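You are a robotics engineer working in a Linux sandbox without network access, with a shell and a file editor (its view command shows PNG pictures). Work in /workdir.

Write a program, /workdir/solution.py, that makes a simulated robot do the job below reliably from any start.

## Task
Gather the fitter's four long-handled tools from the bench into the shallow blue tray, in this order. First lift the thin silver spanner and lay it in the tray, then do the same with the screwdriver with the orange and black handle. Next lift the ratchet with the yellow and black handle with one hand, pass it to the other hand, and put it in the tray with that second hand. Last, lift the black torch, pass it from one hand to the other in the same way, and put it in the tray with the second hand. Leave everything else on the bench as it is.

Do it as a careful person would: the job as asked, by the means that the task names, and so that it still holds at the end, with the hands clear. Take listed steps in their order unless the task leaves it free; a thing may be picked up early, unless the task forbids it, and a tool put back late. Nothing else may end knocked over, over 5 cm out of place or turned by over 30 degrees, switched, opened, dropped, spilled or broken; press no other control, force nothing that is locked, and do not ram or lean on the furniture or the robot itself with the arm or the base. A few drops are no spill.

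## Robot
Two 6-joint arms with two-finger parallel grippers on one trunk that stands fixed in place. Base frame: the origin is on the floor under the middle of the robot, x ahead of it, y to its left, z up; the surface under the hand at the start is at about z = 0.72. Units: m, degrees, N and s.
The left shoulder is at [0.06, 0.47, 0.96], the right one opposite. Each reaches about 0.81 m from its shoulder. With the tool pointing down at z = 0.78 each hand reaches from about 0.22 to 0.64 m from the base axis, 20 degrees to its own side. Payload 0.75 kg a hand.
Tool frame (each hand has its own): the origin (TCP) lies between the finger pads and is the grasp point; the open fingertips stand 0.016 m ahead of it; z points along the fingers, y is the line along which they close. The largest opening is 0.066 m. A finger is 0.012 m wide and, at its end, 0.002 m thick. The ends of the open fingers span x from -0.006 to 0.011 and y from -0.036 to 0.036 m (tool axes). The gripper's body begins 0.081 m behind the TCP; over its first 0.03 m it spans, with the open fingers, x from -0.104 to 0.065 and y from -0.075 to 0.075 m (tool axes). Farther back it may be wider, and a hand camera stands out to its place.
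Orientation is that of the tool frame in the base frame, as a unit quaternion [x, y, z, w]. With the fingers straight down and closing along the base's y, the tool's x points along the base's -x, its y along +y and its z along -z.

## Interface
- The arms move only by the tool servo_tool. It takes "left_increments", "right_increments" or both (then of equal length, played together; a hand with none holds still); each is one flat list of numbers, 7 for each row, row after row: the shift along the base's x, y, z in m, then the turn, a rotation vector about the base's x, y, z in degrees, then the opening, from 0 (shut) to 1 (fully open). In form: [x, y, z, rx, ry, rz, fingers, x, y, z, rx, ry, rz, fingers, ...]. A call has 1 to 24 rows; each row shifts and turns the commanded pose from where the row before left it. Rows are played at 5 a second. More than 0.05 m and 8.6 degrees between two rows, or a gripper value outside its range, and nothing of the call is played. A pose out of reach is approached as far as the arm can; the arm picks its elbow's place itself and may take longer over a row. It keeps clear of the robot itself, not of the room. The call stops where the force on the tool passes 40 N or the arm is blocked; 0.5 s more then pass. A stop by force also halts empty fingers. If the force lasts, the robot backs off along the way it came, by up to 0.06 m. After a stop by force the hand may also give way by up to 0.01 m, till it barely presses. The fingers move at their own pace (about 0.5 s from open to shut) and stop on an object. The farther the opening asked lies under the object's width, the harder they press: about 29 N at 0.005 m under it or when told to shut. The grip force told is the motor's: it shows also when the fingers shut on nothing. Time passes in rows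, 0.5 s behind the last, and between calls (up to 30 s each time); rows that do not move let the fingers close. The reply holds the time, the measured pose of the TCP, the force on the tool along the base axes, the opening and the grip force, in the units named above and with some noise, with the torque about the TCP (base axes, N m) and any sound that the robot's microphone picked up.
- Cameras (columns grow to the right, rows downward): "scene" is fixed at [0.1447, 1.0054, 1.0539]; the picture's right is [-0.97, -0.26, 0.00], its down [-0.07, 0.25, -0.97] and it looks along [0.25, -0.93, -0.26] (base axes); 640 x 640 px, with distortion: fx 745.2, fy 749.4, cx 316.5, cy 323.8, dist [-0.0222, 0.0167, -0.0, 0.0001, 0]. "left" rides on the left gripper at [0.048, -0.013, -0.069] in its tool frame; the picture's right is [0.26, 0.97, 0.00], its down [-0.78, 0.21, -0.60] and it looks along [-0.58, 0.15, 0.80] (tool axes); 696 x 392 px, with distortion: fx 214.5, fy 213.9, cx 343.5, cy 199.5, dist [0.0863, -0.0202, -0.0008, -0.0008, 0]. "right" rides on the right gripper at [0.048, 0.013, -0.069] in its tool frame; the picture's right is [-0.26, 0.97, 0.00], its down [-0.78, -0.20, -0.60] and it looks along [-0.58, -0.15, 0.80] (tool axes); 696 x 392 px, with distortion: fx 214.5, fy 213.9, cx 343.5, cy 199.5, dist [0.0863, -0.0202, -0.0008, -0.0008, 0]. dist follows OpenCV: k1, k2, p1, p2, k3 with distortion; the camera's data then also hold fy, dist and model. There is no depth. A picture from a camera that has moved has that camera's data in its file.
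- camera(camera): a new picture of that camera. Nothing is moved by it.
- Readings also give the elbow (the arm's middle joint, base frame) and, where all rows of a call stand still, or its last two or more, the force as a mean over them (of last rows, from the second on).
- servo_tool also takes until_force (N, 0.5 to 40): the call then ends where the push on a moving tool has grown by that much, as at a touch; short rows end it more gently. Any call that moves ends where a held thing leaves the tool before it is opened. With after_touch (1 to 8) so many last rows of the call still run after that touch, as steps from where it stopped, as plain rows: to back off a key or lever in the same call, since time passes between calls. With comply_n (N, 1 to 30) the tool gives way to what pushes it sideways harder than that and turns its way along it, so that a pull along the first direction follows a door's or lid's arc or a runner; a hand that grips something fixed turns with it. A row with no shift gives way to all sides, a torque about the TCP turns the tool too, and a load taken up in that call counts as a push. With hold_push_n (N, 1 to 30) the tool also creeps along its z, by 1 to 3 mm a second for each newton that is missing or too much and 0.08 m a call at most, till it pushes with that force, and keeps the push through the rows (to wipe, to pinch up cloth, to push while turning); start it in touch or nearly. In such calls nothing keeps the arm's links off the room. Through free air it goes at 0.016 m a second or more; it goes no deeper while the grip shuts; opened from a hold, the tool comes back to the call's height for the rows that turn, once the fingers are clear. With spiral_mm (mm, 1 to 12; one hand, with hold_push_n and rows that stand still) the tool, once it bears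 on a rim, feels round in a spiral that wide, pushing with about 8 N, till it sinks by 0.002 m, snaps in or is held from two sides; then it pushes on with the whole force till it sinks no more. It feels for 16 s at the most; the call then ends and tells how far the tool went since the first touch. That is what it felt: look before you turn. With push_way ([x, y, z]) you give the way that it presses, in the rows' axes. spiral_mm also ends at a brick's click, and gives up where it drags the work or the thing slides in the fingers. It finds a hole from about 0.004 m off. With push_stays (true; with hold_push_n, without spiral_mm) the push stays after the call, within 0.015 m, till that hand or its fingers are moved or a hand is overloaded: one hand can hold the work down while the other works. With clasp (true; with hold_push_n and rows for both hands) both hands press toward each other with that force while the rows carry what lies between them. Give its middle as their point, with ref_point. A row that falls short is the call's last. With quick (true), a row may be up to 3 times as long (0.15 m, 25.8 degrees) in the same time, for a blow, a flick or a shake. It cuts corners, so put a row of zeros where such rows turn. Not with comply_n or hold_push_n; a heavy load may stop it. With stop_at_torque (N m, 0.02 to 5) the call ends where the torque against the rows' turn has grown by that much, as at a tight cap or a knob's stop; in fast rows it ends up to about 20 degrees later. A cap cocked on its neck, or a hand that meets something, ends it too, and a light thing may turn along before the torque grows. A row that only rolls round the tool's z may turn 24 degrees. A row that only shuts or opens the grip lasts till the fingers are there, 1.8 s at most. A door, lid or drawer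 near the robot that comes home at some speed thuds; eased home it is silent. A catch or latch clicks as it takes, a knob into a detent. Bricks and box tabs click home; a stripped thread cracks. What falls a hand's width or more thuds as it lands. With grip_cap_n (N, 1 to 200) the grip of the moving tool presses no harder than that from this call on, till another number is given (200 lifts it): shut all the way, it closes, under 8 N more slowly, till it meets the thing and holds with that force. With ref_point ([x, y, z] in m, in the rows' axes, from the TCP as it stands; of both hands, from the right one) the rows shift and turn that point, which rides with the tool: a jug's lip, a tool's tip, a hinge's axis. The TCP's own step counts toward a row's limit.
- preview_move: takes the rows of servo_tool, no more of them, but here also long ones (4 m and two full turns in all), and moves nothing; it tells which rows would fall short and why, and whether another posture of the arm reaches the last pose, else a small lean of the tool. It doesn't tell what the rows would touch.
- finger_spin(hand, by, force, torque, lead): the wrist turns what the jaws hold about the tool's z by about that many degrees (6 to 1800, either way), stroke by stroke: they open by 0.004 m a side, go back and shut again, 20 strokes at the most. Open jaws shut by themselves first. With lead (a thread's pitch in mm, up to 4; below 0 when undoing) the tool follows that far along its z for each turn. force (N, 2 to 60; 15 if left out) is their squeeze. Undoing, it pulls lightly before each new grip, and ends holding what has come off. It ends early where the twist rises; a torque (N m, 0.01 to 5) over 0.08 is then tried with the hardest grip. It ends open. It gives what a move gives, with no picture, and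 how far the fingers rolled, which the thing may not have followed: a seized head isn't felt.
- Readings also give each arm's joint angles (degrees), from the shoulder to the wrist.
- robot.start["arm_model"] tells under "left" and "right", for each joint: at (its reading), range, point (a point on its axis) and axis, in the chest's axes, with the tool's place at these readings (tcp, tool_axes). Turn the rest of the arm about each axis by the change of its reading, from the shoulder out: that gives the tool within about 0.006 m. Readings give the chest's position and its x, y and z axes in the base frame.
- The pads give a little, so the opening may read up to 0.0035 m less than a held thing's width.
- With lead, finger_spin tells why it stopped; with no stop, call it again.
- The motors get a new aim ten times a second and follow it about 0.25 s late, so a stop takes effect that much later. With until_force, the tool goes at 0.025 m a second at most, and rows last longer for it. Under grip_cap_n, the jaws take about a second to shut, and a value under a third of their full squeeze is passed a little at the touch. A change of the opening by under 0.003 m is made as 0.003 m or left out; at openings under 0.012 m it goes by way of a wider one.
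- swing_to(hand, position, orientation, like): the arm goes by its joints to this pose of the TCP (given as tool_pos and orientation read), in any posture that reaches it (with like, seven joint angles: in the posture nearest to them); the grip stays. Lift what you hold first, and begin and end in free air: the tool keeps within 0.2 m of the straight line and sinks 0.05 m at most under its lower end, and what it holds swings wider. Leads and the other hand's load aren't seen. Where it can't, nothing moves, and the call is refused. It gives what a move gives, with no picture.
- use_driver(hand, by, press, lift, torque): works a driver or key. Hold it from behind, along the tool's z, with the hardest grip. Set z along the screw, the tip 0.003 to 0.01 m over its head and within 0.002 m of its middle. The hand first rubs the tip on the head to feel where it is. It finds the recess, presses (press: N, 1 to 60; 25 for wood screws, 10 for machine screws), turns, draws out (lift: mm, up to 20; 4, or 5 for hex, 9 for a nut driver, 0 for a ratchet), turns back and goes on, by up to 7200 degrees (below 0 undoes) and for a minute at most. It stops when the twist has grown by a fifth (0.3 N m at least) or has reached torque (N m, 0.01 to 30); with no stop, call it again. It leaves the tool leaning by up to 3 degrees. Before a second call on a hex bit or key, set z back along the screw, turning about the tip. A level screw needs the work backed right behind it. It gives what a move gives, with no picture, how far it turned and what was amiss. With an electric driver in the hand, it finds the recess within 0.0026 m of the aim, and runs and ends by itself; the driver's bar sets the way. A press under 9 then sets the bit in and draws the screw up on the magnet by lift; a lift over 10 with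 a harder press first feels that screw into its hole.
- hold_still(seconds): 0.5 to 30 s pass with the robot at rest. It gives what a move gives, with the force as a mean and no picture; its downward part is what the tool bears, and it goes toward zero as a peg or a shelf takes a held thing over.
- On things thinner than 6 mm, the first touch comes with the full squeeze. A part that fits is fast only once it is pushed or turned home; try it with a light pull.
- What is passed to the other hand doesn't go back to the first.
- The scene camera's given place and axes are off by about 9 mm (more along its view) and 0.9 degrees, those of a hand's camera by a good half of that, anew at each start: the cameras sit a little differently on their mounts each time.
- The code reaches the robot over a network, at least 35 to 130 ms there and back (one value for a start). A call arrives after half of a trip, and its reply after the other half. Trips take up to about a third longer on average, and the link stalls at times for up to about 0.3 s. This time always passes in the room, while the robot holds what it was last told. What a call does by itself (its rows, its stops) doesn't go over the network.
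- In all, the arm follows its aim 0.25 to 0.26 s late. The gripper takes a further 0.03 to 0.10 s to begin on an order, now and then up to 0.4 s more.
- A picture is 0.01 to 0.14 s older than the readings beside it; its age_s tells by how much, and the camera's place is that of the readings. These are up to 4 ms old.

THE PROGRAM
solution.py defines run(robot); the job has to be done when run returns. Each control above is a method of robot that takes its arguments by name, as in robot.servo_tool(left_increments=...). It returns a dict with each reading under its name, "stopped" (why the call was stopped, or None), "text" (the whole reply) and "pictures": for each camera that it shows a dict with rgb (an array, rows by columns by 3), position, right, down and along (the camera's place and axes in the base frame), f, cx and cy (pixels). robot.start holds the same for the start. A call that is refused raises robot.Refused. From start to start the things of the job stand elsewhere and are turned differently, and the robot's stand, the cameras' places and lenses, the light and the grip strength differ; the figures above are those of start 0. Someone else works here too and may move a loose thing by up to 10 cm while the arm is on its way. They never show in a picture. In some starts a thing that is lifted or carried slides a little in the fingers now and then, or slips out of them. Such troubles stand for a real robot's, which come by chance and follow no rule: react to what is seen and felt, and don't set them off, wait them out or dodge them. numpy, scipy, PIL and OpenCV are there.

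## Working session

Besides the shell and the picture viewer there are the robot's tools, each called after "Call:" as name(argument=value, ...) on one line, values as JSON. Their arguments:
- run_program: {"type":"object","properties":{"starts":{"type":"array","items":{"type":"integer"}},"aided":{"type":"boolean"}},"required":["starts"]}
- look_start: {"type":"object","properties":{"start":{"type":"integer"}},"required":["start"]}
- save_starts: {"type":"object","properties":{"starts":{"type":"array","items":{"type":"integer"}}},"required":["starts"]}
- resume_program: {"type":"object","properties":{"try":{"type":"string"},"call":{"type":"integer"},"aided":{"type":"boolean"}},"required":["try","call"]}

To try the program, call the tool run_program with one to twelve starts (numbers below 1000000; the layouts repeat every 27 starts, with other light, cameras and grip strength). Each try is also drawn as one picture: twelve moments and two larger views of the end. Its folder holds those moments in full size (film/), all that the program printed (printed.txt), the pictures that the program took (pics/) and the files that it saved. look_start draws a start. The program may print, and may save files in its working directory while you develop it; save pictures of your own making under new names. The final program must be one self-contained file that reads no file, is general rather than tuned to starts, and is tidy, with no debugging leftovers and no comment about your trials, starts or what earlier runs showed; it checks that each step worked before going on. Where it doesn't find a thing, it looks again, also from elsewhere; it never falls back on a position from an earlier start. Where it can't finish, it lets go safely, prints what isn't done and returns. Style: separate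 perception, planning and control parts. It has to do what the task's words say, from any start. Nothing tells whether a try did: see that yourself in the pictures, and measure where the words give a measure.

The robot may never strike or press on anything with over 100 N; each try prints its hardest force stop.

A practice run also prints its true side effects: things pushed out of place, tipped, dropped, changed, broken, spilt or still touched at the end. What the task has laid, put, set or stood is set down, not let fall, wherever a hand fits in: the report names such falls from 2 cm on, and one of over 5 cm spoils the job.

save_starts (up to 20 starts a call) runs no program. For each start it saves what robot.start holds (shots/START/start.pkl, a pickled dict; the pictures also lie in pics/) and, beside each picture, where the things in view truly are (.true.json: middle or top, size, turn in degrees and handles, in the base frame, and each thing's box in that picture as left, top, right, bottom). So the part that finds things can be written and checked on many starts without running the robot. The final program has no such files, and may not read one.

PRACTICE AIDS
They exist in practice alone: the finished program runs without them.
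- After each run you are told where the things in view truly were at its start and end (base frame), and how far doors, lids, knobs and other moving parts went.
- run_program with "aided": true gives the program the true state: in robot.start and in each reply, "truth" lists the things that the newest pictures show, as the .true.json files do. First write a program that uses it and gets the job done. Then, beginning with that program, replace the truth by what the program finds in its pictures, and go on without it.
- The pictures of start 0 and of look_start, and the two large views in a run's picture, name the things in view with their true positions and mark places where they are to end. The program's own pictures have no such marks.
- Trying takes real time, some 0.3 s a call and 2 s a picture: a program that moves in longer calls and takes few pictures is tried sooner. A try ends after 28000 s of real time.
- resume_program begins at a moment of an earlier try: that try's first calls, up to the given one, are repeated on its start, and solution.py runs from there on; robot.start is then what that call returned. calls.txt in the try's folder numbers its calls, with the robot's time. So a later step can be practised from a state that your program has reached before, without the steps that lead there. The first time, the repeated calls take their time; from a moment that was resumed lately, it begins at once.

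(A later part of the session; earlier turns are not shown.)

```bash
cd /workdir && cat src/30_perception.py
```

```text
# ======================================================================================
# Perception
# ======================================================================================

class ArmModel:
    """How one arm and its camera truly stand, given what their readings say."""

    def __init__(self, hand, start):
        self.hand = hand
        told = start["arm_model"][hand]
        chest = Pose(start["chest position"], np.transpose(start["chest axes"]))
        tcp = chest @ Pose(told["tcp"], np.transpose(told["tool_axes"]))
        self.told_mount = tcp.inv() @ camera_pose(start["pictures"][hand])
        self.mount = self.shifted_mount = self.told_mount
        self.lens = Lens.of(start["pictures"][hand])
        self.offsets = np.zeros(6)
        self.white = np.full(3, 128, np.float32)

    def true_pose(self, joints, told):
        return forward(self.hand, joints + self.offsets) @ forward(self.hand, joints).inv() @ told

    def told_pose(self, true):
        joints = inverse(self.hand, true)
        return forward(self.hand, joints - self.offsets) @ forward(self.hand, joints).inv() @ true


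def camera_pose(picture):
    u, _, v = np.linalg.svd(np.transpose([picture["right"], picture["down"], picture["along"]]))
    return Pose(picture["position"], u @ v)


@dataclass(frozen=True)
class Lens:
    focal: tuple
    centre: tuple
    distortion: tuple
    size: tuple

    @classmethod
    def of(cls, picture):
        return cls((picture["f"], picture.get("fy", picture["f"])), (picture["cx"], picture["cy"]),
                   tuple(picture.get("dist", np.zeros(5))), picture["rgb"].shape[1::-1])

    def project(self, points):
        """Pixels of points given in the camera's frame; far off the picture if out of view."""
        flat = points[..., :2] / np.maximum(points[..., 2:], 1e-4)
        x, y = flat[..., 0], flat[..., 1]
        r2 = np.minimum(x * x + y * y, 3.2)
        k1, k2, p1, p2, k3 = self.distortion
        radial = 1 + r2 * (k1 + r2 * (k2 + r2 * k3))
        flat = np.clip(flat, -4, 4)
        x, y = flat[..., 0], flat[..., 1]
        bent = np.stack([x * radial + 2 * p1 * x * y + p2 * (r2 + 2 * x * x),
                         y * radial + 2 * p2 * x * y + p1 * (r2 + 2 * y * y)], -1)
        return np.where(points[..., 2:] > 1e-3, bent * self.focal + self.centre, -1000.0)

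    def rays(self, pixels):
        (fx, fy), (cx, cy) = self.focal, self.centre
        flat = cv2.undistortPointsIter(
            np.array(pixels, float).reshape(-1, 1, 2),
            np.array([[fx, 0, cx], [0, fy, cy], [0, 0, 1]]), np.array(self.distortion),
            None, None, (cv2.TERM_CRITERIA_COUNT, 12, 0)).reshape(np.shape(pixels))
        return np.concatenate([flat, np.ones_like(flat[..., :1])], -1)

    @cached_property
    def all_rays(self):
        pixels = lattice(np.arange(self.size[1]), np.arange(self.size[0]))[..., ::-1]
        return self.rays(pixels).astype(np.float32)


def sample(image, pixels, outside=np.nan):
    """Bilinear values of an image at an array of pixels."""
    flat = pixels.reshape(-1, 2).astype(np.float32)
    padded = np.pad(flat, ((0, -len(flat) % 1024), (0, 0))).reshape(-1, 1024, 2)
    values = cv2.remap(image, padded, None, cv2.INTER_LINEAR, borderValue=float(outside))
    return values.ravel()[:len(flat)].reshape(pixels.shape[:-1])


def blur(image, sigma):
    return cv2.GaussianBlur(image, (0, 0), sigma)


def grow(mask, radius):
    disc = cv2.getStructuringElement(cv2.MORPH_ELLIPSE, (2 * radius + 1,) * 2)
    return cv2.dilate(mask.astype(np.uint8), disc) > 0


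def in_zone(points, zone):
    (x0, x1), (y0, y1) = zone
    x, y = points[..., 0], points[..., 1]
    return (x > x0) & (x < x1) & (y > y0) & (y < y1)


class View:
    """One picture of a hand's camera, with where it was taken from."""

    def __init__(self, picture, model, joints, opening):
        self.rgb = picture["rgb"]
        self.model, self.lens, self.joints, self.opening = model, model.lens, joints, opening
        self.told_hand = camera_pose(picture) @ model.told_mount.inv()
        self.covered = np.zeros(self.rgb.shape[:2], bool)
        self.masked = {}

    @property
    def hand(self):
        return self.model.true_pose(self.joints, self.told_hand)

    @property
    def camera(self):
        return self.hand @ self.model.mount

    def pixels(self, points):
        return self.lens.project(self.camera.local(points))

    def level_points(self, rays, height):
        """Where rays (in the camera's frame) meet the level plane at this height."""
        camera = self.camera
        rays = rays @ camera.R.T.astype(np.float32)
        return camera.p + rays * ((height - camera.p[2]) / np.minimum(rays[..., 2:], -1e-3))

    def ground(self, height):
        return self.level_points(self.lens.all_rays, height)

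    def without(self, balls):
        """This view with balls (such as the parts of a known thing) blanked out."""
        rays = unit(self.lens.all_rays[::2, ::2])
        mask = np.zeros(rays.shape[:2], bool)
        for centre, radius in zip(self.camera.local(balls[:, :3]), balls[:, 3]):
            distance = np.linalg.norm(centre)
            limit = np.sqrt(max(1 - (radius / distance)**2, 0))
            mask |= rays @ (centre / distance).astype(np.float32) > limit
        view = copy.copy(self)
        view.covered = self.covered | (cv2.resize(mask.astype(np.uint8), self.lens.size) > 0)
        view.masked = {}
        return view

    @cached_property
    def fingers(self):
        mount = self.model.mount
        rays = self.lens.all_rays[::2, ::2] @ mount.R.T.astype(np.float32)
        mask = np.zeros(rays.shape[:2], bool)
        for side in (-1, 1):
            normals, offsets = finger_planes(self.opening, side, margin=0.001)
            rate = rays @ normals.T.astype(np.float32)
            reach = (offsets - normals @ mount.p) / np.where(rate == 0, 1e-9, rate)
            enter = np.where(rate < 0, reach, 0).max(-1)
            mask |= enter < np.where(rate >= 0, reach, np.inf).min(-1)
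        return grow(cv2.resize(mask.astype(np.uint8), self.lens.size), 2)

    @cached_property
    def colour(self):
        """The picture scaled so that the grey bench is about (1, 1, 1)."""
        smooth = blur(self.rgb.astype(np.float32), 0.8)
        pixels = smooth[in_zone(self.ground(BENCH), MID_ZONE) & ~self.fingers]
        pixels = pixels[np.ptp(pixels, axis=1) < 0.25 * pixels.max(1)]
        if len(pixels) > 4000:
            lit = pixels[:, 1] >= 0.55 * np.percentile(pixels[:, 1], 85)
            self.model.white = np.median(pixels[lit], axis=0)
        return smooth / self.model.white + 0.02

    @cached_property
    def looks(self):
        """For each kind of surface, how much each pixel looks like it (0 to 1)."""
        red, green, blue = cv2.split(self.colour)
        bright = np.maximum(np.maximum(red, green), blue)
        warm = ramp((red - blue) / (red + blue + 0.15), 0.1, 0.32)
        hue = (red - green) / np.maximum(red - blue, 0.05)
        tray = (ramp((blue - green) / (blue + green + 0.1), 0.07, 0.17)
                * ramp((green - red) / np.maximum(blue - green, 0.02), 1.0, 0.65))
        log = np.log(bright + 0.1)
        edges = blur(cv2.magnitude(cv2.Sobel(log, -1, 1, 0), cv2.Sobel(log, -1, 0, 1)) / 8, 1.0)
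        grain = np.percentile(edges[~self.fingers], 30)
        edges = np.maximum(edges - 1.5 * grain, 0)
        edges = edges / (edges + np.float32(0.02))
        dark = ramp(log, 0.2, -1.1) * (1 - warm) * (1 - tray)
        floor = ramp(blur((2 * green - red - blue) / (red + green + blue), 2), 0.025, 0.06)
        return {"warm": warm, "blue": tray, "dark": dark, "steel": edges * (1 - warm) * (1 - tray),
                "vivid": ramp((red - blue) / (red + blue + 0.15), 0.3, 0.45) * ramp(red, 0.7, 1.0),
                "bench": np.maximum((1 - floor) * ramp(dark, 0.7, 0.4), tray),
                "bare": np.maximum(ramp(np.abs(red - blue), 0.2, 0.12) * ramp(edges, 0.5, 0.4)
                                   * ramp(np.abs(np.log(bright)), 0.6, 0.4), tray),
                "yellow": warm * ramp(hue, 0.5, 0.35), "orange": warm * ramp(hue, 0.42, 0.58),
                "busy": np.max([ramp(edges, 0.2, 0.7), ramp(dark, 0.4, 0.7), warm, floor / 2], 0)}

    @cached_property
    def log_colour(self):
        return cv2.split(np.log(self.colour + 0.1))

    def look(self, kind):
        """One of the looks, with NaN where the fingers or a held tool are in the way."""
        if kind not in self.masked:
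            self.masked[kind] = np.where(self.fingers | self.covered, np.float32("nan"),
                                         self.looks[kind])
        return self.masked[kind]


# ---- Searching the bench from above -----------------------------------------------------

def mosaic(views, kind, points):
    """A look at these points, averaged over the views (nearer ones count more)."""
    total, weight = np.zeros(points.shape[:-1]), np.zeros(points.shape[:-1])
    for view in views:
        values = sample(view.look(kind), view.pixels(points))
        nearness = np.isfinite(values) / ((points - view.camera.p)**2).sum(-1)**2
        total += np.nan_to_num(values) * nearness
        weight += nearness
    return np.where(weight > 0, total / np.maximum(weight, 1e-9), np.nan).astype(np.float32)


def sweep(parts, cell, yaws):
    """Tries a pattern at every cell and yaw; returns each cell's best score and its yaw.

    A part is a map and some points; the score is the product of the maps' means at the points.
    """
    pad = int(max(np.linalg.norm(points[:, :2], axis=1).max() for _, points in parts) / cell) + 2
    rows, columns = parts[0][0].shape
    maps = [np.pad(values, pad, mode="edge") for values, _ in parts]
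    best, best_yaw = np.zeros((rows, columns), np.float32), np.zeros((rows, columns))
    for yaw in yaws:
        score = 1
        for values, (_, points) in zip(maps, parts):
            offsets = np.rint(points[:, :2] @ rot_z(yaw)[:2, :2].T / cell).astype(int) + pad
            score = score * sum(values[i:i + rows, j:j + columns] for i, j in offsets) / len(points)
        best_yaw[score > best] = yaw
        best = np.maximum(best, score)
    return best, best_yaw


def level_grid(zone, cell, height):
    (x0, x1), (y0, y1) = zone
    return lattice(np.arange(x0, x1, cell), np.arange(y0, y1, cell), [height])[:, :, 0]


def zone_around(point, radius, limits):
    middle = np.clip(point[:2], *np.transpose(limits))
    return [np.clip([at - radius, at + radius], *limit) for at, limit in zip(middle, limits)]


def find_bench(views):
    """The part of the work zone that the bench takes up."""
    grid = level_grid(WORK_ZONE, 0.01, BENCH)
    grey = np.nan_to_num(mosaic(views, "bench", grid), nan=0.5)
    zone = []
    for axis, places in enumerate((grid[:, 0, 0], grid[0, :, 1])):
        gain = np.r_[0, np.cumsum(np.median(grey, axis=1 - axis) - 0.9)]
        first, last = np.unravel_index(np.triu(gain - gain[:, None]).argmax(), (len(gain),) * 2)
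        zone.append((places[first] - 0.01, places[last - 1] + 0.01))
    return zone


def votes(views, maps, points):
    """The sum of the views' maps at these points, and how many of the views see each point."""
    values = np.array([sample(own + 0 * view.look("bare"), view.pixels(points))
                       for own, view in zip(maps, views)])
    return np.nansum(values, 0), np.isfinite(values).sum(0)


def columns(spots, top):
    """Balls that fill the air from the bench up to a height, over these spots."""
    spots = np.unique(np.rint(spots[:, :2] / 0.02), axis=0) * 0.02
    return np.reshape([[x, y, BENCH + height, 0.018] for x, y in spots
                       for height in np.arange(top - 0.012, 0, -0.025)], (-1, 4))


def find_posts(views, zone, known):
    """Balls round the things that stand in a zone of the bench, apart from the known balls.

    A thing stands where no view sees bare bench through the air just above a spot.  It counts
    as a bottle if it is broad or has a vivid top at a bottle's height, else as low.
    """
    grid = level_grid(zone, 0.005, BENCH)
    bare = [cv2.erode(view.looks["bare"], np.ones((3, 3))) for view in views]
    vivid = [cv2.dilate(view.looks["vivid"], np.ones((5, 5))) for view in views]
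    low, tops = grid[..., 0] > zone[0][0] + 0.04, False
    for height in (0.005, 0.02, 0.035, 0.05):
        clear, seen = votes(views, bare, grid + UP * height)
        low &= (clear < 0.25 * seen) & (seen >= 2)
    for height in (0.165, 0.175, 0.185):
        bright, seen = votes(views, vivid, grid + UP * height)
        tops |= (bright > 1.5) & (bright > 0.5 * seen)
    for ball in known:
        low &= np.linalg.norm(grid[..., :2] - ball[:2], axis=-1) > ball[3] + 0.028
    low = ndimage.binary_opening(low, np.ones((3, 3)))
    tops &= grow(low, 5)
    middles = ~grow(~low, 6)
    labels, count = ndimage.label(grow(tops, 4))
    for middle in ndimage.center_of_mass(tops, labels, range(1, count + 1)):
        middles[tuple(np.rint(middle).astype(int))] = True
    tall = grow(middles, 6) | tops | (low & grow(tops, 6))
    return np.r_[columns(grid[low & ~tall], LOW_POST), columns(grid[tall], TALL_POST)]


# ---- The tray -----------------------------------------------------------------------------

def search_tray(views):
    """The tray's rough pose, or None if too little blue is seen."""
    cell = 0.005
    grid = level_grid(WORK_ZONE, cell, BENCH + TRAY_RIM / 2)
    blue = mosaic(views, "blue", grid)
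    inside = lattice(np.linspace(-1, 1, 13), np.linspace(-1, 1, 7)).reshape(-1, 2)
    outside = inside[np.abs(inside).max(1) == 1] * (TRAY_HALF + 0.01)
    score, yaw = sweep([(np.nan_to_num(blue, nan=0.3), inside * (TRAY_HALF - 0.005)),
                        (1 - np.nan_to_num(blue, nan=0.2), outside)],
                       cell, np.arange(0, 180, 4) * DEG)
    best = np.unravel_index(score.argmax(), score.shape)
    return Pose([*grid[best][:2], BENCH], rot_z(yaw[best])) if score[best] > 0.35 else None


def tray_outline(view, tray):
    """Rays (in the camera's frame) to the outer edge of the blue that lies near the tray."""
    near = tray_distance(tray.local(view.ground(BENCH + TRAY_RIM / 2))) < 0.06
    hidden = view.fingers | view.covered
    mask = ((view.looks["blue"] > 0.5) & near & ~hidden).astype(np.uint8)
    mask = cv2.morphologyEx(mask, cv2.MORPH_OPEN, np.ones((3, 3), np.uint8))
    contours = [c[:, 0] for c in cv2.findContours(mask, cv2.RETR_EXTERNAL, cv2.CHAIN_APPROX_NONE)[0]
                if cv2.contourArea(c) > 120]
    if not contours:
        return np.zeros((0, 3))
    pixels = np.concatenate(contours)
    straight = (view.lens.rays(pixels)[:, :2] * view.lens.focal).astype(np.float32)
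    hull = cv2.convexHull(straight)
    outer = np.array([cv2.pointPolygonTest(hull, (float(x), float(y)), True) < 2.5
                      for x, y in straight])
    blocked = grow(np.pad((hidden | ~near)[1:-1, 1:-1], 1, constant_values=True), 4)
    pixels = pixels[outer & ~blocked[pixels[:, 1], pixels[:, 0]]]
    if len(pixels) < 10:
        return np.zeros((0, 3))
    smooth = blur(mask.astype(np.float32), 2)
    normals = -unit(np.stack([cv2.Sobel(smooth, -1, *order)[pixels[:, 1], pixels[:, 0]]
                              for order in ((1, 0), (0, 1))], -1))
    steps = np.linspace(-3, 3, 25)
    blueness = view.colour[..., 2] - view.colour[..., :2].mean(-1)
    profile = sample(blueness, pixels[:, None] + steps[:, None] * normals[:, None], 0)
    fall = np.maximum(profile[:, :-2] - profile[:, 2:], 0)**3 + 1e-12
    offset = fall @ steps[1:-1] / fall.sum(1)
    return view.lens.rays(pixels + offset[:, None] * normals)


def outline_misfit(rays, camera, tray, focal):
    """By how many pixels rays miss the outline of the tray (rim or foot, whichever shows)."""
    seen_from = tray.inv() @ camera
    rays = rays @ seen_from.R.T
    misses = []
    for height, inset in ((TRAY_RIM, 0.0), (0.0, 0.002)):
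        depth = (height - seen_from.p[2]) / np.minimum(rays[:, 2], -0.02)
        misses.append(tray_distance(seen_from.p + depth[:, None] * rays, inset) * focal / depth)
    return np.minimum(*misses)


def robust_fit(misfit, prior):
    """Least squares that sheds outliers step by step; prior holds each unknown's spread."""
    x, weights = np.zeros(len(prior)), 1.0
    for scale in (20, 5, 2, 1, 0.7):
        fit = optimize.least_squares(
            lambda x: np.r_[misfit(x) * weights / max(scale / 2, 1), x / prior], x,
            x_scale=prior, max_nfev=8)
        x = fit.x
        weights = 1 / (1 + (misfit(x) / (2 * scale))**2)
    jacobian = fit.jac[:-len(prior)]
    return x, jacobian.T @ jacobian, np.abs(misfit(x)) < 1.5


def fit_tray(views, tray):
    """The tray's pose refined from its outline, or None if the outline doesn't settle it."""
    seen = [(rays, view) for view in views if len(rays := tray_outline(view, tray))]
    if not seen:
        return None

    def placed(x):
        return tray.nudged(np.array([x[0], x[1], 0, 0, 0, x[2]]))

    def misfit(x):
        return np.concatenate([outline_misfit(rays, view.camera, placed(x), view.lens.focal[0]) / 2
                               for rays, view in seen])

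    x, _, good = robust_fit(misfit, np.array([0.02, 0.02, 0.2]))
    matched = placed(x).local(np.concatenate(
        [view.level_points(rays, BENCH + TRAY_RIM / 2) for rays, view in seen])[good])
    bearings = np.arctan2(*(matched[:, :2] / TRAY_HALF).T)
    covered = len(np.unique(np.floor(bearings / (10 * DEG)))) / 36
    return placed(x) if good.mean() > 0.6 and covered > 0.45 else None


def tray_sighting(view, tray):
    """The camera's pose in the tray's frame and its weight matrix, or None."""
    rays, camera = tray_outline(view, tray), view.camera
    if len(rays) < 150:
        return None
    x, information, good = robust_fit(
        lambda x: outline_misfit(rays, camera.nudged(x), tray, view.lens.focal[0]),
        np.array([0.03] * 3 + [0.1] * 3))
    if good.mean() < 0.7:
        return None
    play = np.diag([0.001] * 3 + [0.25 * DEG] * 3)**2
    covariance = np.linalg.inv(information / 4 + np.eye(6)) + play
    return tray.inv() @ camera.nudged(x), np.linalg.cholesky(np.linalg.inv(covariance)).T


# ---- Calibration --------------------------------------------------------------------------

def locate_fingertips(views):
    """Moves the camera's mount so that the fingertips appear where these views show them.

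    The views share one opening.  Returns how well the outline matched (0 to 1).
    """
    model, lens = views[0].model, views[0].lens
    brightest = np.max([blur(view.rgb.max(2).astype(np.float32), 0.7) for view in views], axis=0)
    log = np.log(brightest + 8)
    edges = np.array([fingertip_edges(views[0].opening, side) for side in (-1, 1)])

    def contrast(shifts, width):
        pixels = lens.project((edges - model.told_mount.p - shifts[:, None, None, None])
                              @ model.told_mount.R)
        normals = unit(pixels[..., -1:, :] - pixels[..., :1, :])[..., ::-1] * [1, -1]
        outward = pixels.mean(-2, keepdims=True) - pixels.mean((-2, -3), keepdims=True)
        normals *= np.sign((normals * outward).sum(-1, keepdims=True))
        step = sample(log, pixels + width * normals, 0) - sample(log, pixels - width * normals, 0)
        return np.tanh(step).mean((1, 2, 3))

    shift = np.zeros(3)
    for span, width in ((0.014, 5.0), (0.005, 2.5), (0.002, 1.2), (0.0008, 1.0)):
        shifts = shift + lattice(*[np.linspace(-span, span, 13)] * 3).reshape(-1, 3)
        scores = contrast(shifts, width)
        shift = shifts[np.argsort(scores)[-8:]].mean(0)
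    model.mount = model.shifted_mount = model.told_mount.shifted(shift)
    for view in views:
        view.__dict__.pop("fingers", None)
    return contrast(shift[None], 3.0)[0]


def calibrate(models, views, tray):
    """Fits the joint offsets and the cameras' tilts to where the views show the tray.

    Returns the tray's pose and, for each hand, how many of its views agree with the fit.
    """
    sightings = [(view, *seen) for view in views if (seen := tray_sighting(view, tray))]
    spread_of_arm = np.r_[np.array([1.2, 0.9, 0.9, 2.2, 2.2, 2.2, 0.4, 0.4, 0.4]) * DEG,
                          0.0007, 0.0004, 0.0012]
    spread = np.r_[spread_of_arm, spread_of_arm, 0.05, 0.05, 0.2]
    tips = Pose([0.002, 0, FINGERTIP])

    def adopt(x):
        for model, own in zip(models.values(), (x[:12], x[12:24])):
            model.offsets = own[:6]
            tilt = Pose(own[9:], rotation(own[6:9]))
            model.mount = tips @ tilt @ tips.inv() @ model.shifted_mount
        return tray.nudged(np.array([x[24], x[25], 0, 0, 0, x[26]]))

    def misfits(x):
        placed = adopt(x)
        return np.reshape([weight @ view.camera.step_to(placed @ seen)
                           for view, seen, weight in sightings], (-1, 6))

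    x = np.zeros(len(spread))
    for loss, limit in (("linear", np.inf), ("soft_l1", 3.0), ("soft_l1", 3.0)):
        x = optimize.least_squares(lambda x: np.r_[misfits(x).ravel(), x / spread], x,
                                   x_scale=spread, loss=loss, f_scale=2.5, max_nfev=10).x
        sightings = list(itertools.compress(sightings, (misfits(x)**2).mean(1) < limit**2))
    return adopt(x), {hand: sum(view.model.hand == hand for view, _, _ in sightings)
                      for hand in HANDS}
```

```bash
cd /workdir && cat src/40_tools.py
```

```text
# ---- The tools ------------------------------------------------------------------------------

NO_EVIDENCE = 0.2
PRESENT, CONVINCING = 0.6, 0.72     # as shares of a tool's full agreement
END_WEIGHT = 5


@dataclass
class Sighting:
    """A tool's pose, how well what is in view agrees with it, and how much of it is in view."""
    pose: Pose
    agreement: float
    seen: float

    @property
    def score(self):
        return (self.agreement - NO_EVIDENCE) * self.seen

    def reaches(self, share, tool):
        return self.agreement > share * tool.full_agreement and self.seen > 0.4


def unlike(view, first, second):
    """How much the picture's colour differs between pairs of pixels (0 to 1)."""
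    steps = [sample(channel, first) - sample(channel, second) for channel in view.log_colour]
    return np.tanh(3 * np.abs(steps).max(0))


def lopsided(view, first, second):
    """How much the ground differs on a thing's two sides, as at the edge of a larger thing."""
    in_view = sample(view.look("warm"), first) + sample(view.look("warm"), second) >= 0
    return np.where(in_view, unlike(view, first, second), 0.4)


def contrast(view, kind, inside, outside):
    """How much more like the tool's surface the picture is at inner than at outer pixels."""
    if kind == "steel":
        plain = 1 - sample(view.look("warm"), inside) - sample(view.looks["blue"], inside) / 2
        return unlike(view, inside, outside) * plain
    inner, outer = sample(view.look(kind), inside), sample(view.look(kind), outside)
    if kind == "dark":
        blue = sample(view.look("blue"), outside) - sample(view.look("blue"), inside)
        inner = inner + 0.4 * blue * ramp(inner, 0.1, 0.3)
    return np.tanh(2.5 * (inner - outer))


def silhouette(tool, x, eye, centres, axes):
    """For many poses: the tool's two sides at each x as seen from the eye, and their normals.

    Also gives the surface's nearest and farthest line.
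    """
    along, to_eye = axes[:, None, :, 0], (eye - centres)[:, None]
    across = axes[:, None, :, 1] if tool.flat else unit(np.cross(to_eye, along))
    front = np.cross(along, across)
    front = front * np.sign((to_eye * front).sum(-1, keepdims=True))
    spine = centres[:, None] + x[:, None] * along
    width = tool.half_width(x)[:, None]
    taper = (tool.half_width(x + 0.0005) - tool.half_width(x - 0.0005))[:, None] / 0.001
    facing = (width + taper * ((eye - spine) * along).sum(-1, keepdims=True)) / (
        to_eye * front).sum(-1, keepdims=True) * (not tool.flat)
    facing = np.clip(facing, -0.95, 0.95)
    radial = facing * front + np.multiply.outer([1, -1], np.sqrt(1 - facing**2) * across)
    depth = front * tool.half_height(x)[:, None]
    return (spine + width * radial, unit(radial - taper * along),
            np.array([spine + depth, spine - depth * (not tool.flat)]))


def evidence(tool, view, centres, axes, span):
    """For many poses: the mean evidence in view, and the share of the tool that is in view.

    The tool's outline is tested with pairs of pixels, span to either side of it.
    """
    x = tool.spine(0.005)[:, 0] * (1 - 0.001 / tool.half_length)
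    sides, normals, faces = silhouette(tool, x, view.camera.p, centres, axes)
    sides, beside, faces = view.pixels(np.array([sides, sides + 0.001 * normals, faces]))
    outward = unit(beside - sides)
    half = np.linalg.norm(sides[0] - sides[1], axis=-1, keepdims=True) / 2
    inside, outside = sides - outward * np.minimum(span, half), sides + outward * span
    aside = sides + 9 * (beside - sides)
    values = []
    for start, end, kind in tool.bands:
        own = (x >= start) & (x < end)
        edges = contrast(view, kind, inside[:, :, own], outside[:, :, own])
        surface = sample(view.look(kind), faces[0][:, own])
        if kind == "steel":
            edges *= 1 - 0.6 * lopsided(view, *aside[:, :, own])
        plain = kind in ("steel", "dark")
        values += [*edges, *([np.minimum(surface - 0.3, 0.35)] if plain else [surface] * 3)]
    for last, kind in ((np.s_[:4], tool.bands[0][2]), (np.s_[:-5:-1], tool.bands[-1][2])):
        rim = np.concatenate(faces[:, :, last], 1)
        onward = unit(rim[:, :1] - rim[:, 3:4])
        tip = np.take_along_axis(rim, (rim * onward).sum(-1, keepdims=True).argmax(1)[:, None], 1)
        values += [contrast(view, kind, tip - span * onward, tip + span * onward)] * END_WEIGHT
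    values = np.concatenate(values, 1)
    seen = np.isfinite(values).mean(1)
    return np.nan_to_num(values).mean(1) / np.maximum(seen, 1e-6), seen


def refine(tool, views, pose, doubts):
    """The best match near a pose.

    doubts: how far it may be off along its axis, across it, and in yaw.
    """
    freedoms = np.array([[*pose.R[:, 0], 0, 0, 0], [*unit(np.cross(UP, pose.R[:, 0])), 0, 0, 0],
                         [0, 0, 0, *UP]]) * np.c_[list(doubts)]
    random = np.random.default_rng(0)

    def poses(amounts):
        steps = amounts @ freedoms
        return pose.p + steps[:, :3], Rotation.from_rotvec(steps[:, 3:]).as_matrix() @ pose.R

    def judge(amounts, span):
        results = np.array([evidence(tool, view, *poses(amounts), span) for view in views])
        seen = results[:, 1].sum(0)
        return (results[:, 0] * results[:, 1]).sum(0) / np.maximum(seen, 1e-6), seen / len(views)

    nearness = 0.1 / min(np.linalg.norm(view.camera.p - pose.p) for view in views)
    mean, spread = np.zeros(len(freedoms)), np.eye(len(freedoms))
    for span in (14, 10, 7, 5, 4, 3, 2.5):
        amounts = random.multivariate_normal(mean, spread, 50 * len(freedoms))
        agreement, seen = judge(amounts, max(span * nearness, 2.0))
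        scores = agreement * ramp(seen, 0, 0.4) + 0.05 * seen - 0.003 * (amounts**2).sum(1)
        best = amounts[np.argsort(scores)[-5 * len(freedoms):]]
        mean, spread = best.mean(0), 1.3 * np.cov(best.T) + 0.1 * spread
    agreement, seen = judge(mean[None], max(4 * nearness, 2.5))
    return Sighting(Pose(*(part[0] for part in poses(mean[None]))), agreement[0], seen[0])


def resting(tool, pose, tray, balls):
    """How a tool at this place comes to rest on the bench, in the tray or across other things."""
    level = tool.lying(*pose.p[:2], pose.yaw)
    x = tool.spine()[:, 0]
    points = level.apply(tool.spine())
    balls = np.r_[balls, tray_rim(tray)]
    room = ((balls[:, 3] + tool.half_height(x)[:, None]).clip(0.012) - 0.005)**2 - (
        (points[:, None, :2] - balls[:, :2])**2).sum(-1)
    lift = np.where(room > 0, balls[:, 2] + np.sqrt(room.clip(0)) - points[:, 2:], 0).max(1)
    lift = np.maximum(lift, TRAY_FLOOR * (tray_distance(tray.local(points)) < 0))
    slopes = np.linspace(-0.4, 0.4, 81)
    heights = (lift - np.outer(slopes, x)).max(1)
    best = np.argmin(heights + slopes * tool.balance)
    return Pose(level.p + UP * heights[best], level.R @ rot_y(-slopes[best]))


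def margins(tool):
    """Groups of points round the tool, a finger's width away: its two sides and its two ends."""
    spine = tool.spine(0.02)
    aside = np.outer(tool.half_width(spine[:, 0]) + 0.016, [0, 1, 0])
    end = lattice(tool.half_length + np.array([0.017, 0.026]), [-0.005, 0.005], [0]).reshape(-1, 3)
    return [spine + aside, spine - aside, end, -end]


def candidates(tool, views, zone, count):
    """The most promising lying poses within a zone of the bench."""
    cell = 0.004
    grid = level_grid(zone, cell, BENCH + tool.height)
    maps = {kind: np.nan_to_num(mosaic(views, kind, grid), nan=0.25) + np.float32(0.05)
            for kind in {"busy", *(band[2] for band in tool.bands)}}
    parts = [(maps[kind], np.c_[np.arange(start + 0.006, end - 0.003, 0.009)] * [1, 0])
             for start, end, kind in tool.bands]
    parts += [(1 - 0.6 * maps["busy"], points) for points in margins(tool)]
    score, yaw = sweep(parts, cell, np.arange(0, 360, 5) * DEG)
    peaks = np.argwhere(score == ndimage.maximum_filter(score, 11))
    peaks = peaks[np.argsort(-score[tuple(peaks.T)])[:count]]
    return [tool.lying(*grid[i, j, :2], yaw[i, j]) for i, j in peaks]


def clearest(tool, views, pose, count):
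    """The views that show most of a tool at this pose."""
    def worth(view):
        seen = np.isfinite(sample(view.look("warm"), view.pixels(pose.apply(tool.spine()))))
        return seen.mean()**2 / np.linalg.norm(view.camera.p - pose.p)

    return sorted(views, key=worth)[-count:]


def search_tool(tool, views, zone, expected=None, false_leads=()):
    """The best sighting of a lying tool within a zone of the bench.

    Places near the expected one are preferred, and so are any others to the false leads.
    """
    def surprise(point):
        if expected:
            return min(np.linalg.norm(point - expected.p), 0.15)
        return (max(min(reach(hand, point) for hand in HANDS) - 0.66, 0)
                + 0.1 * sum(np.linalg.norm(point - lead.p) < 0.04 for lead in false_leads))

    def examined(guess):
        near = clearest(tool, views, guess, 2)
        sighting = refine(tool, near, guess, (0.006, 0.006, 4 * DEG))
        busy = mosaic(near, "busy", sighting.pose.apply(np.concatenate(margins(tool))))
        clutter = np.nan_to_num(busy, nan=0.3).mean()
        return sighting.score - clutter / 2 - surprise(sighting.pose.p), sighting

    def ranked(results):
        return [sighting for _, sighting in sorted(results, key=lambda result: -result[0])]

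    guesses = candidates(tool, views, zone, 4 if expected else 10)
    results = [examined(guess) for guess in guesses + [expected] if guess]
    results += [examined(tool.lying(*sighting.pose.p[:2], sighting.pose.yaw + np.pi))
                for sighting in ranked(results)[:2]]
    return ranked(results)[0]


def still_there(tool, view, pose):
    """Whether a close view shows the tool where it was."""
    return refine(tool, [view], pose, (0.001, 0.0015, 0.7 * DEG)).reaches(PRESENT, tool)


def fit_offered(tool, view, pose, x):
    """The sighting, from above, of a tool held level at x; it may have slid or swung there."""
    grip = Pose(pose.apply([x, 0, 0]))
    guesses = [grip @ Pose(R=rot_z(swing)) @ grip.inv() @ pose
               for swing in np.arange(-60, 61, 15) * DEG]
    best = max((refine(tool, [view], guess, (0.008, 0.008, 5 * DEG)) for guess in guesses),
               key=lambda sighting: sighting.score)
    return best if best.reaches(PRESENT, tool) else None


def lies_in(tray, tool, pose):
    return tray_distance(tray.local(tool.ends(pose))).max() < 0.005
```

```bash
cd /workdir && cat src/50_planning.py
```

```text
# ======================================================================================
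# Planning
# ======================================================================================

CARRY_HEIGHT = BENCH + 0.125
EASY_STRETCH = 0.575
HOPELESS = 40.0


def free_pose(x, y, z, hand, yaw=0.0, roll=0.0, pitch=0.0):
    """A hand pose given as for the left hand; the right hand's is its mirror image."""
    side = SIDE[hand]
    return Pose([x, side * y, z],
                rot_x(-side * roll) @ rot_z(side * yaw) @ rot_y(pitch) @ DOWNWARD)


def parking(hand):
    return free_pose(0.27, 0.40, 1.0, hand, yaw=-15 * DEG)


def hand_clearance(points, opening):
    """About how far points (in the hand's frame) are from the fingers and from the rest."""
    mirrored = np.c_[points[:, 0], np.abs(points[:, 1]), points[:, 2]]
    normals, offsets = finger_planes(opening, 1, margin=0.0)
    beyond = np.maximum(HAND_BOXES[:, 0] - points[:, None], points[:, None] - HAND_BOXES[:, 1])
    boxes = np.linalg.norm(np.maximum(beyond, 0), axis=-1) + np.minimum(beyond.max(-1), 0)
    return np.minimum((mirrored @ normals.T - offsets).max(1), boxes.min(1))


def lowest_fingertip(pose, opening):
    corners = lattice([-0.003, 0.008], np.array([-1, 1]) * (opening / 2 + 0.002), [FINGERTIP])
    return pose.apply(corners)[..., 2].min()


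def posture_cost(hand, pose):
    """Grows as the arm nears its full stretch or the ends of its joints."""
    joints = inverse(hand, pose)
    slack = np.minimum(joints - JOINT_RANGE[:, 0], JOINT_RANGE[:, 1] - joints)
    length = stretch(hand, pose)
    return ((np.maximum(14 * DEG - slack, 0) / (3 * DEG))**2).sum() + 0.05 * joints[3]**2 + (
        max(length - EASY_STRETCH, 0) / 0.015)**2 + (max(length - 0.596, 0) / 0.0015)**2


@dataclass
class Load:
    """A tool in a hand."""
    hand: str
    tool: Tool
    in_hand: Pose


@dataclass
class Stance:
    """A pose of a hand and what speaks against it; at a tool, also the tool's place and grip."""
    cost: float
    pose: Pose = None
    place: Pose = None
    grip: Pose = None
    opening: float = 0.0


def by_cost(stances):
    return sorted(stances, key=lambda stance: stance.cost)


def cheapest(stances):
    return min(stances, key=lambda stance: stance.cost, default=Stance(np.inf))


def charged(stance, cost):
    return replace(stance, cost=stance.cost + cost)


class Surroundings:
    """What a hand and its load keep clear of, as balls: rows of x, y, z and radius."""

    def __init__(self, *groups):
        self.balls = np.concatenate([TRUNK, *groups])

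    def cost(self, hand, pose, opening, load=None):
        """How bad it is for the hand to be at this pose."""
        near = self.balls[np.linalg.norm(self.balls[:, :3] - pose.p, axis=1) < 0.36]
        overlaps = [BENCH + 0.02 - pose.apply(HAND_CORNERS)[:, 2].min()]
        if len(near):
            points = pose.local(near[:, :3])
            overlaps.append((near[:, 3] - hand_clearance(points, opening)).max())
            if load:
                along = load.in_hand.local(points)
                along[:, 0] = np.maximum(np.abs(along[:, 0]) - load.tool.half_length, 0)
                overlaps.append((near[:, 3] + 0.02 - np.linalg.norm(along, axis=1)).max())
        return posture_cost(hand, pose) + ((np.maximum(overlaps, 0) / 0.005)**2).sum()


# ---- Ways through free air ----------------------------------------------------------------

def way(hand, corners, turns):
    """Poses along straight legs, the hand turning as its joints would take it.

    turns gives, for each corner, how much of the whole turn is done by then.
    """
    first, last = inverse(hand, corners[0]), inverse(hand, corners[-1])
    longest = max(EASY_STRETCH, stretch(hand, corners[0]), stretch(hand, corners[-1]))
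    poses = []
    for start, end, before, after in zip(corners, corners[1:], turns, turns[1:]):
        sweep_angle = np.linalg.norm(last - first) * (after - before)
        count = int(max(np.linalg.norm(end.p - start.p) / 0.04, sweep_angle / (10 * DEG))) + 1
        for t in np.arange(1, count + 1) / count:
            joints = first + (last - first) * (before + t * (after - before))
            pose = Pose(start.p + t * (end.p - start.p), forward(hand, joints).R)
            too_far = max(stretch(hand, pose) - longest, 0)
            poses.append(pose.shifted(-unit(arm_line(hand, pose)) * too_far))
    return poses[:-1] + [corners[-1]]


def plan_route(hand, start, goal, surroundings, opening, load=None):
    """The straight way if it is clear, else the best way round or over."""
    def cost(poses):
        return max(surroundings.cost(hand, pose, opening, load) for pose in poses)

    best = way(hand, [start, goal], [0, 1])
    best_cost, enough = cost(best), cost([start, goal]) + 1
    middle = (start.p + goal.p) / 2
    detours = [[middle + [dx, dy, dz]] for dz in (0, 0.06) for dx, dy in
               ((-0.05, 0), (0.05, 0), (-0.1, 0), (-0.05, 0.1), (-0.05, -0.1))]
    detours += [[np.r_[start.p[:2], z], np.r_[goal.p[:2], z]] for z in (0.93, 1.02)]
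    for points in detours:
        for turns in ([0.5], [0], [1]) if len(points) == 1 else ([0, 1],):
            if best_cost <= enough:
                return best
            poses = way(hand, [start, *map(Pose, points), goal], [0, *turns, 1])
            if cost(poses) < best_cost - 0.5:
                best, best_cost = poses, cost(poses)
    return best


# ---- Views ----------------------------------------------------------------------------------

SURVEY_PLACES = ((0.42, 0.16, -15), (0.42, 0.32, -15), (0.42, 0.48, -15), (0.34, 0.6, -15),
                 (0.27, 0.46, -15), (0.27, 0.2, -15))
SECOND_SURVEY_PLACES = ((0.33, 0.16, 25), (0.4, 0.4, 25), (0.38, 0.62, 10), (0.24, 0.34, -50))
SURVEY_HEIGHT = BENCH + 0.33
TRAY_POSTURES = ((-50, 0), (50, 15), (170, 30), (0, 65), (-20, 35))
SPARE_TRAY_POSTURES = ((-90, 10), (10, 10), (120, 20))
LOOKOUT_POSTURES = ((-45, 20), (-20, 35), (-80, 30))


def hidden_by(balls, eye, points):
    """For each point, whether one of the balls covers it as seen from the eye."""
    offsets = balls[:, :3] - eye
    along = offsets @ unit(points - eye).T
    return ((along > 0) & ((offsets**2).sum(1)[:, None] - along**2 < balls[:, 3:]**2)).any(0)


def plan_tray_views(model, tray, surroundings, postures, blocking=NO_BALLS, nearest=-0.1):
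    """For each posture (yaw and roll), a pose from which a shut hand sees the tray well.

    The hand looks past the blocking balls, stays at least nearest to its own side of the
    middle, and stays high if it is far out.  Each pose comes with its shortcomings.
    """
    hand, lens = model.hand, model.lens
    outline = round_tray(tray, 0.0, 0.0, 0.0)[::3, :3]
    normals, offsets = finger_planes(0.0, 1, margin=0.003)

    def rated(pose):
        camera = pose @ model.mount
        pixels = lens.project(camera.local(outline))
        seen = ((pixels > 15) & (pixels < np.array(lens.size) - 15)).all(1)
        sight = model.mount.p + np.multiply.outer(np.arange(0.03, 0.11, 0.01),
                                                  unit(pose.local(outline) - model.mount.p))
        sight[..., 1] = np.abs(sight[..., 1])
        seen &= ((sight @ normals.T - offsets).max(-1) > 0).all(0)
        seen &= ~hidden_by(blocking, camera.p, outline)
        return Stance(1.5 * (1 - seen.mean()) + np.linalg.norm(camera.p - tray.p), pose)

    places = [place for place in itertools.product(
        np.arange(0.26, 0.47, 0.05), np.arange(nearest, nearest + 0.41, 0.05), (0.89, 0.95, 1.01))
        if place[0] < 0.38 or place[2] > 1]
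    stances = []
    for yaw, roll in postures:
        options = by_cost(rated(free_pose(*place, hand, yaw * DEG, roll * DEG, pitch * DEG))
                          for place in places for pitch in (0, 25))
        stances += itertools.islice(
            (option for option in options if surroundings.cost(hand, option.pose, 0.0) < 0.6), 1)
    return stances


def untwisted_yaw(hand, point):
    """The yaw of a hand that hangs over this point with its wrist unturned."""
    x, y, _ = SHOULDER[hand] - point
    return np.arctan2(y, x)


def lined_up(yaw, place):
    """The yaw nearest to this one that runs along a lying tool."""
    return yaw + (place.yaw - yaw + np.pi / 2) % np.pi - np.pi / 2


def plan_close_view(hand, place, yaw, surroundings):
    """A pose of about this yaw from which an open hand sees all of a lying tool."""
    upright = rot_z(yaw + np.pi) @ DOWNWARD
    outward = unit((place.p - SHOULDER[hand]) * [1, 1, 0])
    options = []
    for lean, height, behind in itertools.product((0, 12, 24, 36), (0.115, 0.15, 0.19, 0.24),
                                                  (0.06, 0.09)):
        axes = rotation(np.cross(outward, UP) * lean * DEG) @ upright
        pose = Pose(place.p + axes @ [behind, 0, -height], axes)
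        options.append(Stance(surroundings.cost(hand, pose, FULL_OPENING) + (lean / 20)**2
                              + 20 * height + 5 * behind, pose))
    return cheapest(options).pose


# ---- Grips and stances ----------------------------------------------------------------------

GRIP_DEPTH = 0.014
PITCHES = np.array([0, -12, 12, -24, 24]) * DEG
ROLLS = np.array([0, -8, 8, -16, 16, -24, 24, -32, 32, -38, 38, -44, 44]) * DEG


def grip_at(x, flipped, pitch):
    """The tool's pose in a hand that holds it at x."""
    axes = rot_y(pitch) @ rot_z(np.pi * flipped) @ DOWNWARD
    return Pose([x, 0, 0] - axes[:, 2] * (FINGERTIP - GRIP_DEPTH), axes).inv()


def grips_at(x):
    return [(grip_at(x, flipped, pitch), (pitch / (18 * DEG))**2)
            for pitch in PITCHES for flipped in (False, True)]


def grip_place(in_hand):
    """Where along the tool the fingers hold it."""
    return in_hand.inv().p[0]


def centred(in_hand):
    """A tool's pose in the hand once the fingers have shut and lined it up between them."""
    along = unit(in_hand.R[:, 0] * [1, 0, 1])
    across = np.array([0, np.sign(in_hand.R[1, 1]), 0])
    return Pose(in_hand.p * [1, 0, 1], np.c_[along, across, np.cross(along, across)])


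def holding(pose, in_hand, roll):
    return pose @ Pose(R=rot_x(roll)) @ in_hand.inv()


def best_stance(hand, tool, place, grip, play, surroundings, picking):
    """The best lean about a lying tool's axis, with the fingertips above what it lies on."""
    x = grip_place(grip)
    opening = min(2 * tool.half_width(x) + play, FULL_OPENING)
    floor = place.apply([x, 0, 0])[2] - tool.height - tool.slope * x + (0 if tool.flat else 0.002)
    best = Stance(np.inf)
    for roll in ROLLS[:1] if picking and tool.flat else ROLLS:
        cost = (roll / (20 * DEG))**2
        if cost > best.cost:
            break
        pose = holding(place, grip, roll)
        sunk = max(floor - lowest_fingertip(pose, opening), 0)
        if picking:
            pose = pose.shifted(pose.R[:, 2] * sunk / -abs(pose.R[2, 2]))
            cost += 0 if tool.flat else (sunk / 0.005)**2 + HOPELESS * (sunk > 0.011)
        else:
            pose = pose.shifted(UP * sunk)
            cost += 0 if tool.flat else (sunk / 0.01)**2
        cost += surroundings.cost(hand, pose, opening)
        if cost < best.cost:
            best = Stance(cost, pose, place, grip, opening)
    return best


def plan_grasps(hand, tool, place, x, surroundings):
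    """For each grip at x, the best stance to lift the tool by; narrow where room is short."""
    return [cheapest(charged(best_stance(hand, tool, place, grip, play, surroundings, True),
                             cost + narrowness)
                     for play, narrowness in ((0.026, 0), (0.018, 0.7), (0.011, 2.5)))
            for grip, cost in grips_at(x)]


def plan_rest(load, near, tray, surroundings):
    """A free place on the bench to put a held tool down, near a point."""
    stances = []
    for x, y, yaw in itertools.product((0.33, 0.38, 0.43), near[1] + np.arange(-0.3, 0.31, 0.06),
                                       np.arange(0, 360, 45) * DEG):
        place = load.tool.lying(x, y, yaw)
        body = load.tool.balls(place)
        gap = min(tray_distance(tray.local(body[:, :3])).min() - 0.02,
                  (np.linalg.norm(body[:, None, :3] - surroundings.balls[:, :3], axis=-1)
                   - body[:, 3:] - surroundings.balls[:, 3]).min())
        stances.append(charged(
            best_stance(load.hand, load.tool, place, load.in_hand, 0.02, surroundings, False),
            (max(0.04 - gap, 0) / 0.008)**2 + 10 * np.linalg.norm(place.p[:2] - near[:2])))
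    return cheapest(stances)


def plan_hands(tool, place, tray, second_hand):
    """Pairs of the hand that lifts a tool and the one that lays it down, the handiest first.

    second_hand is the hand that the tool has been passed to already, if any.
    """
    def effort(pair):
        farthest = max(reach(pair[0], place.p), reach(pair[1], tray.p))
        return max(farthest, 0.61) + 0.01 * (pair[0] != pair[1]) + (
            second_hand is not None and pair != (second_hand, second_hand))

    pairs = [(hand, OTHER[hand]) for hand in HANDS if tool.pass_grips]
    pairs += [(hand, hand) for hand in HANDS if not tool.must_pass or hand == second_hand]
    return sorted(pairs, key=effort)


def backed_off(pose, distance):
    return pose.shifted(-pose.R[:, 2] * distance)


def raised(hand, pose, height):
    """The pose taken up to this height, and drawn in if the arm can't reach it there."""
    lifted = Pose([*pose.p[:2], max(height, pose.p[2])], pose.R)
    wrist = arm_line(hand, lifted)
    room = np.sqrt(0.594**2 - wrist[2]**2)
    return lifted.shifted(-unit(wrist * [1, 1, 0]) * max(np.hypot(*wrist[:2]) - room, 0))


# ---- The pass -------------------------------------------------------------------------------

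PASS_HEIGHT = BENCH + 0.16
PASS_ROLL = 85 * DEG
PASS_APPROACH = 0.075
FINGER_GAP = 0.007


def facing(hand, pose, in_hand):
    """The hand's pose at a tool in the air, coming from its own side."""
    return holding(pose, in_hand, -SIDE[hand] * np.sign(pose.R[0, 0]) * PASS_ROLL)


def unrolled(pose):
    """The frame on the same axis whose y is level."""
    return Pose(pose.p, rot_z(pose.yaw) @ rot_y(-np.arcsin(pose.R[2, 0])))


def plan_pass(load, taking_grip, tray, surroundings, now):
    """Where the tool is to be while it is passed, and what speaks against that."""
    giver, taker = load.hand, OTHER[load.hand]
    joints = inverse(giver, now)

    def cost(pose):
        giving, taking = facing(giver, pose, load.in_hand), facing(taker, pose, taking_grip)
        over_tray = ramp(tray_distance(tray.local(pose.apply(load.tool.spine()))), 0.03, 0).mean()
        return (surroundings.cost(giver, giving, 0.03, load)
                + surroundings.cost(taker, taking, FULL_OPENING)
                + surroundings.cost(taker, backed_off(taking, PASS_APPROACH), FULL_OPENING)
                + 0.1 * np.sum((inverse(giver, giving) - joints)**2) + 0.7 * over_tray
                + 5 * np.linalg.norm(giving.p - now.p) * (abs(now.R[2, 2]) < 0.3)
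                + sum(ramp(reach(hand, pose.p), 0.55, 0.65) for hand in HANDS))

    turn = np.pi * (taking_grip.R[0, 0] > 0)
    middle = Pose([-(grip_place(load.in_hand) + grip_place(taking_grip)) / 2, 0, 0])
    poses = [Pose([x, y, PASS_HEIGHT], rot_z(yaw * DEG + turn)) @ middle
             for x, y, yaw in itertools.product((0.3, 0.33, 0.36, 0.39), (-0.06, 0.0, 0.06, 0.12),
                                                (0, -15, 15, -30, 30))]
    costs = [cost(pose) + (pose.R[1, 0] / 0.3)**2 + 10 * abs(pose.p[0] - 0.35) for pose in poses]
    return poses[np.argmin(costs)], min(costs)


def plan_overviews(taker, tool_pose, surroundings):
    """Poses from which the taking hand sees an offered tool against the bench, the best first."""
    options = []
    for lean, height, behind in itertools.product((10, 20, 30), (0.11, 0.14), (0.06, 0.085)):
        axes = rot_x(-SIDE[taker] * lean * DEG) @ DOWNWARD
        pose = Pose(tool_pose.p + axes @ [behind, 0, -height], axes)
        options.append(Stance(surroundings.cost(taker, pose, FULL_OPENING) + lean / 20
                              + 20 * height + 5 * behind, pose))
    return [option.pose for option in by_cost(options)]


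def plan_taking(taker, tool, pose, grip, giver_balls):
    """The grip nearest to the wished one that leaves room beside the giving hand, or None."""
    for shift in sorted(np.arange(-0.03, 0.031, 0.001), key=abs):
        moved = grip @ Pose([-shift, 0, 0])
        x, taking = grip_place(moved), facing(taker, pose, moved)
        gaps = [hand_clearance(backed_off(taking, back).local(giver_balls[:, :3]), opening)
                - giver_balls[:, 3]
                for back in (0, 0.03) for opening in (2 * tool.half_width(x) - 0.004, 0.045)]
        if np.min(gaps) > FINGER_GAP and tool.can_be_held_at(x):
            return moved
    return None


def leaves_room(giver, tool, grip):
    """Whether the other hand will fit on a tool that is held with this grip."""
    balls = hand_balls(facing(giver, Pose(), grip), 2 * tool.half_width(grip_place(grip)))
    return plan_taking(OTHER[giver], tool, Pose(), grip_at(tool.pass_grips[1], False, 0.0),
                       padded(balls, 0.003)) is not None


# ---- Room in the tray -----------------------------------------------------------------------

STATIONS = np.arange(-0.125, 0.126, 0.005)
RELEASE_PLAY = 0.008


def footprint(tool, poses):
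    """For poses in the tray's frame: the tool's two sides at each station along the tray."""
    spine = tool.spine(0.004)
    points = np.array([pose.apply(spine) for pose in poses])
    radius = tool.half_width(spine[:, 0]) - (0.002 if tool.flat else 0)
    here = np.abs(points[..., 0, None] - STATIONS) < 0.0051
    low = np.where(here, (points[..., 1] - radius)[..., None], np.inf).min(1)
    high = np.where(here, (points[..., 1] + radius)[..., None], -np.inf).max(1)
    return np.stack([low, high], 1).astype(np.float32)


def crowding(first, second):
    """The cost of each pair of footprints for lying too close."""
    with np.errstate(invalid="ignore"):
        gap = np.maximum((first[:, None, 0] - second[None, :, 1]).min(-1),
                         (second[None, :, 0] - first[:, None, 1]).min(-1))
    return (np.clip(0.007 - gap, 0, 0.03) / 0.004)**2


class Berths:
    """The places that one tool could take in the tray, each with its own cost."""

    def __init__(self, tool, hand, x, tray, laid):
        self.tool = tool
        play = TRAY_HALF[0] - TRAY_WALL - tool.half_length - 0.009
        self.poses = [tool.lying(u, v, yaw, TRAY_FLOOR) for u in (-play, 0, play)
                      for v in np.arange(-0.051, 0.052, 0.003) for yaw in (0, np.pi)]
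        self.body = footprint(tool, self.poses)
        grips = np.array([pose.apply([x, 0, 0]) for pose in self.poses])
        to_shoulder = tray.local(SHOULDER[hand])[:2] - grips[:, :2]
        too_far = np.maximum(np.linalg.norm(to_shoulder, axis=1) - EASY_STRETCH, 0)
        lean = too_far * unit(to_shoulder)[:, 1]
        wedge = (tool.half_width(x) + 0.009
                 + 0.15 * np.maximum(np.stack([-lean, lean], 1), 0)) * [-1, 1]
        at_grip = np.abs(grips[:, :1] - STATIONS) < 0.016
        fingers = np.where(at_grip[:, None], (grips[:, 1:2] + wedge)[..., None],
                           np.array([[np.inf], [-np.inf]]))
        self.reach = np.stack([np.minimum(self.body[:, 0], fingers[:, 0]),
                               np.maximum(self.body[:, 1], fingers[:, 1])], 1).astype(np.float32)
        inner = TRAY_HALF[1] - TRAY_WALL
        walls = np.array([[-1, -inner], [inner, 1]])[..., None]
        self.cost = crowding(self.reach, walls).sum(1) + (too_far / 0.07)**4
        for other, pose in laid.items():
            self.cost += self.beside(other, footprint(other, [tray.inv() @ pose]))[:, 0]

    def beside(self, other, bodies):
        """The cost of each place against each of these footprints of a tool laid earlier."""
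        return crowding(self.body if other.flat else self.reach, bodies)


def plan_places(berths, tray, count=8):
    """The best places for the first of these tools that leave room for the later ones."""
    chosen = np.arange(len(berths[0].poses))[:, None]
    totals = berths[0].cost
    for later in berths[1:]:
        table = totals[:, None] + later.cost
        for column, earlier in zip(chosen.T, berths):
            table = table + later.beside(earlier.tool, earlier.body).T[column]
        kept = np.argsort(table, axis=None)[:6000]
        rows, columns = np.unravel_index(kept, table.shape)
        chosen, totals = np.c_[chosen[rows], columns], table[rows, columns]
    best = np.full(len(berths[0].poses), np.inf)
    np.minimum.at(best, chosen[:, 0], totals)
    return [(best[i], tray @ berths[0].poses[i]) for i in np.argsort(best)[:count]
            if np.isfinite(best[i])]


def plan_laying(hand, tool, grips, later, tray, laid, surroundings):
    """The best stance to lay a tool in the tray with one of these (grip, cost) pairs.

    later holds (tool, hand, grip place) for the tools that have to fit in afterwards.
    """
    queue = [(tool, hand, grip_place(grips[0][0])), *later]
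    berths = [Berths(*entry, tray, laid) for entry in queue]
    return cheapest(
        charged(best_stance(hand, tool, place, grip, RELEASE_PLAY, surroundings, False),
                place_cost + grip_cost)
        for place_cost, place in plan_places(berths, tray) for grip, grip_cost in grips)
```

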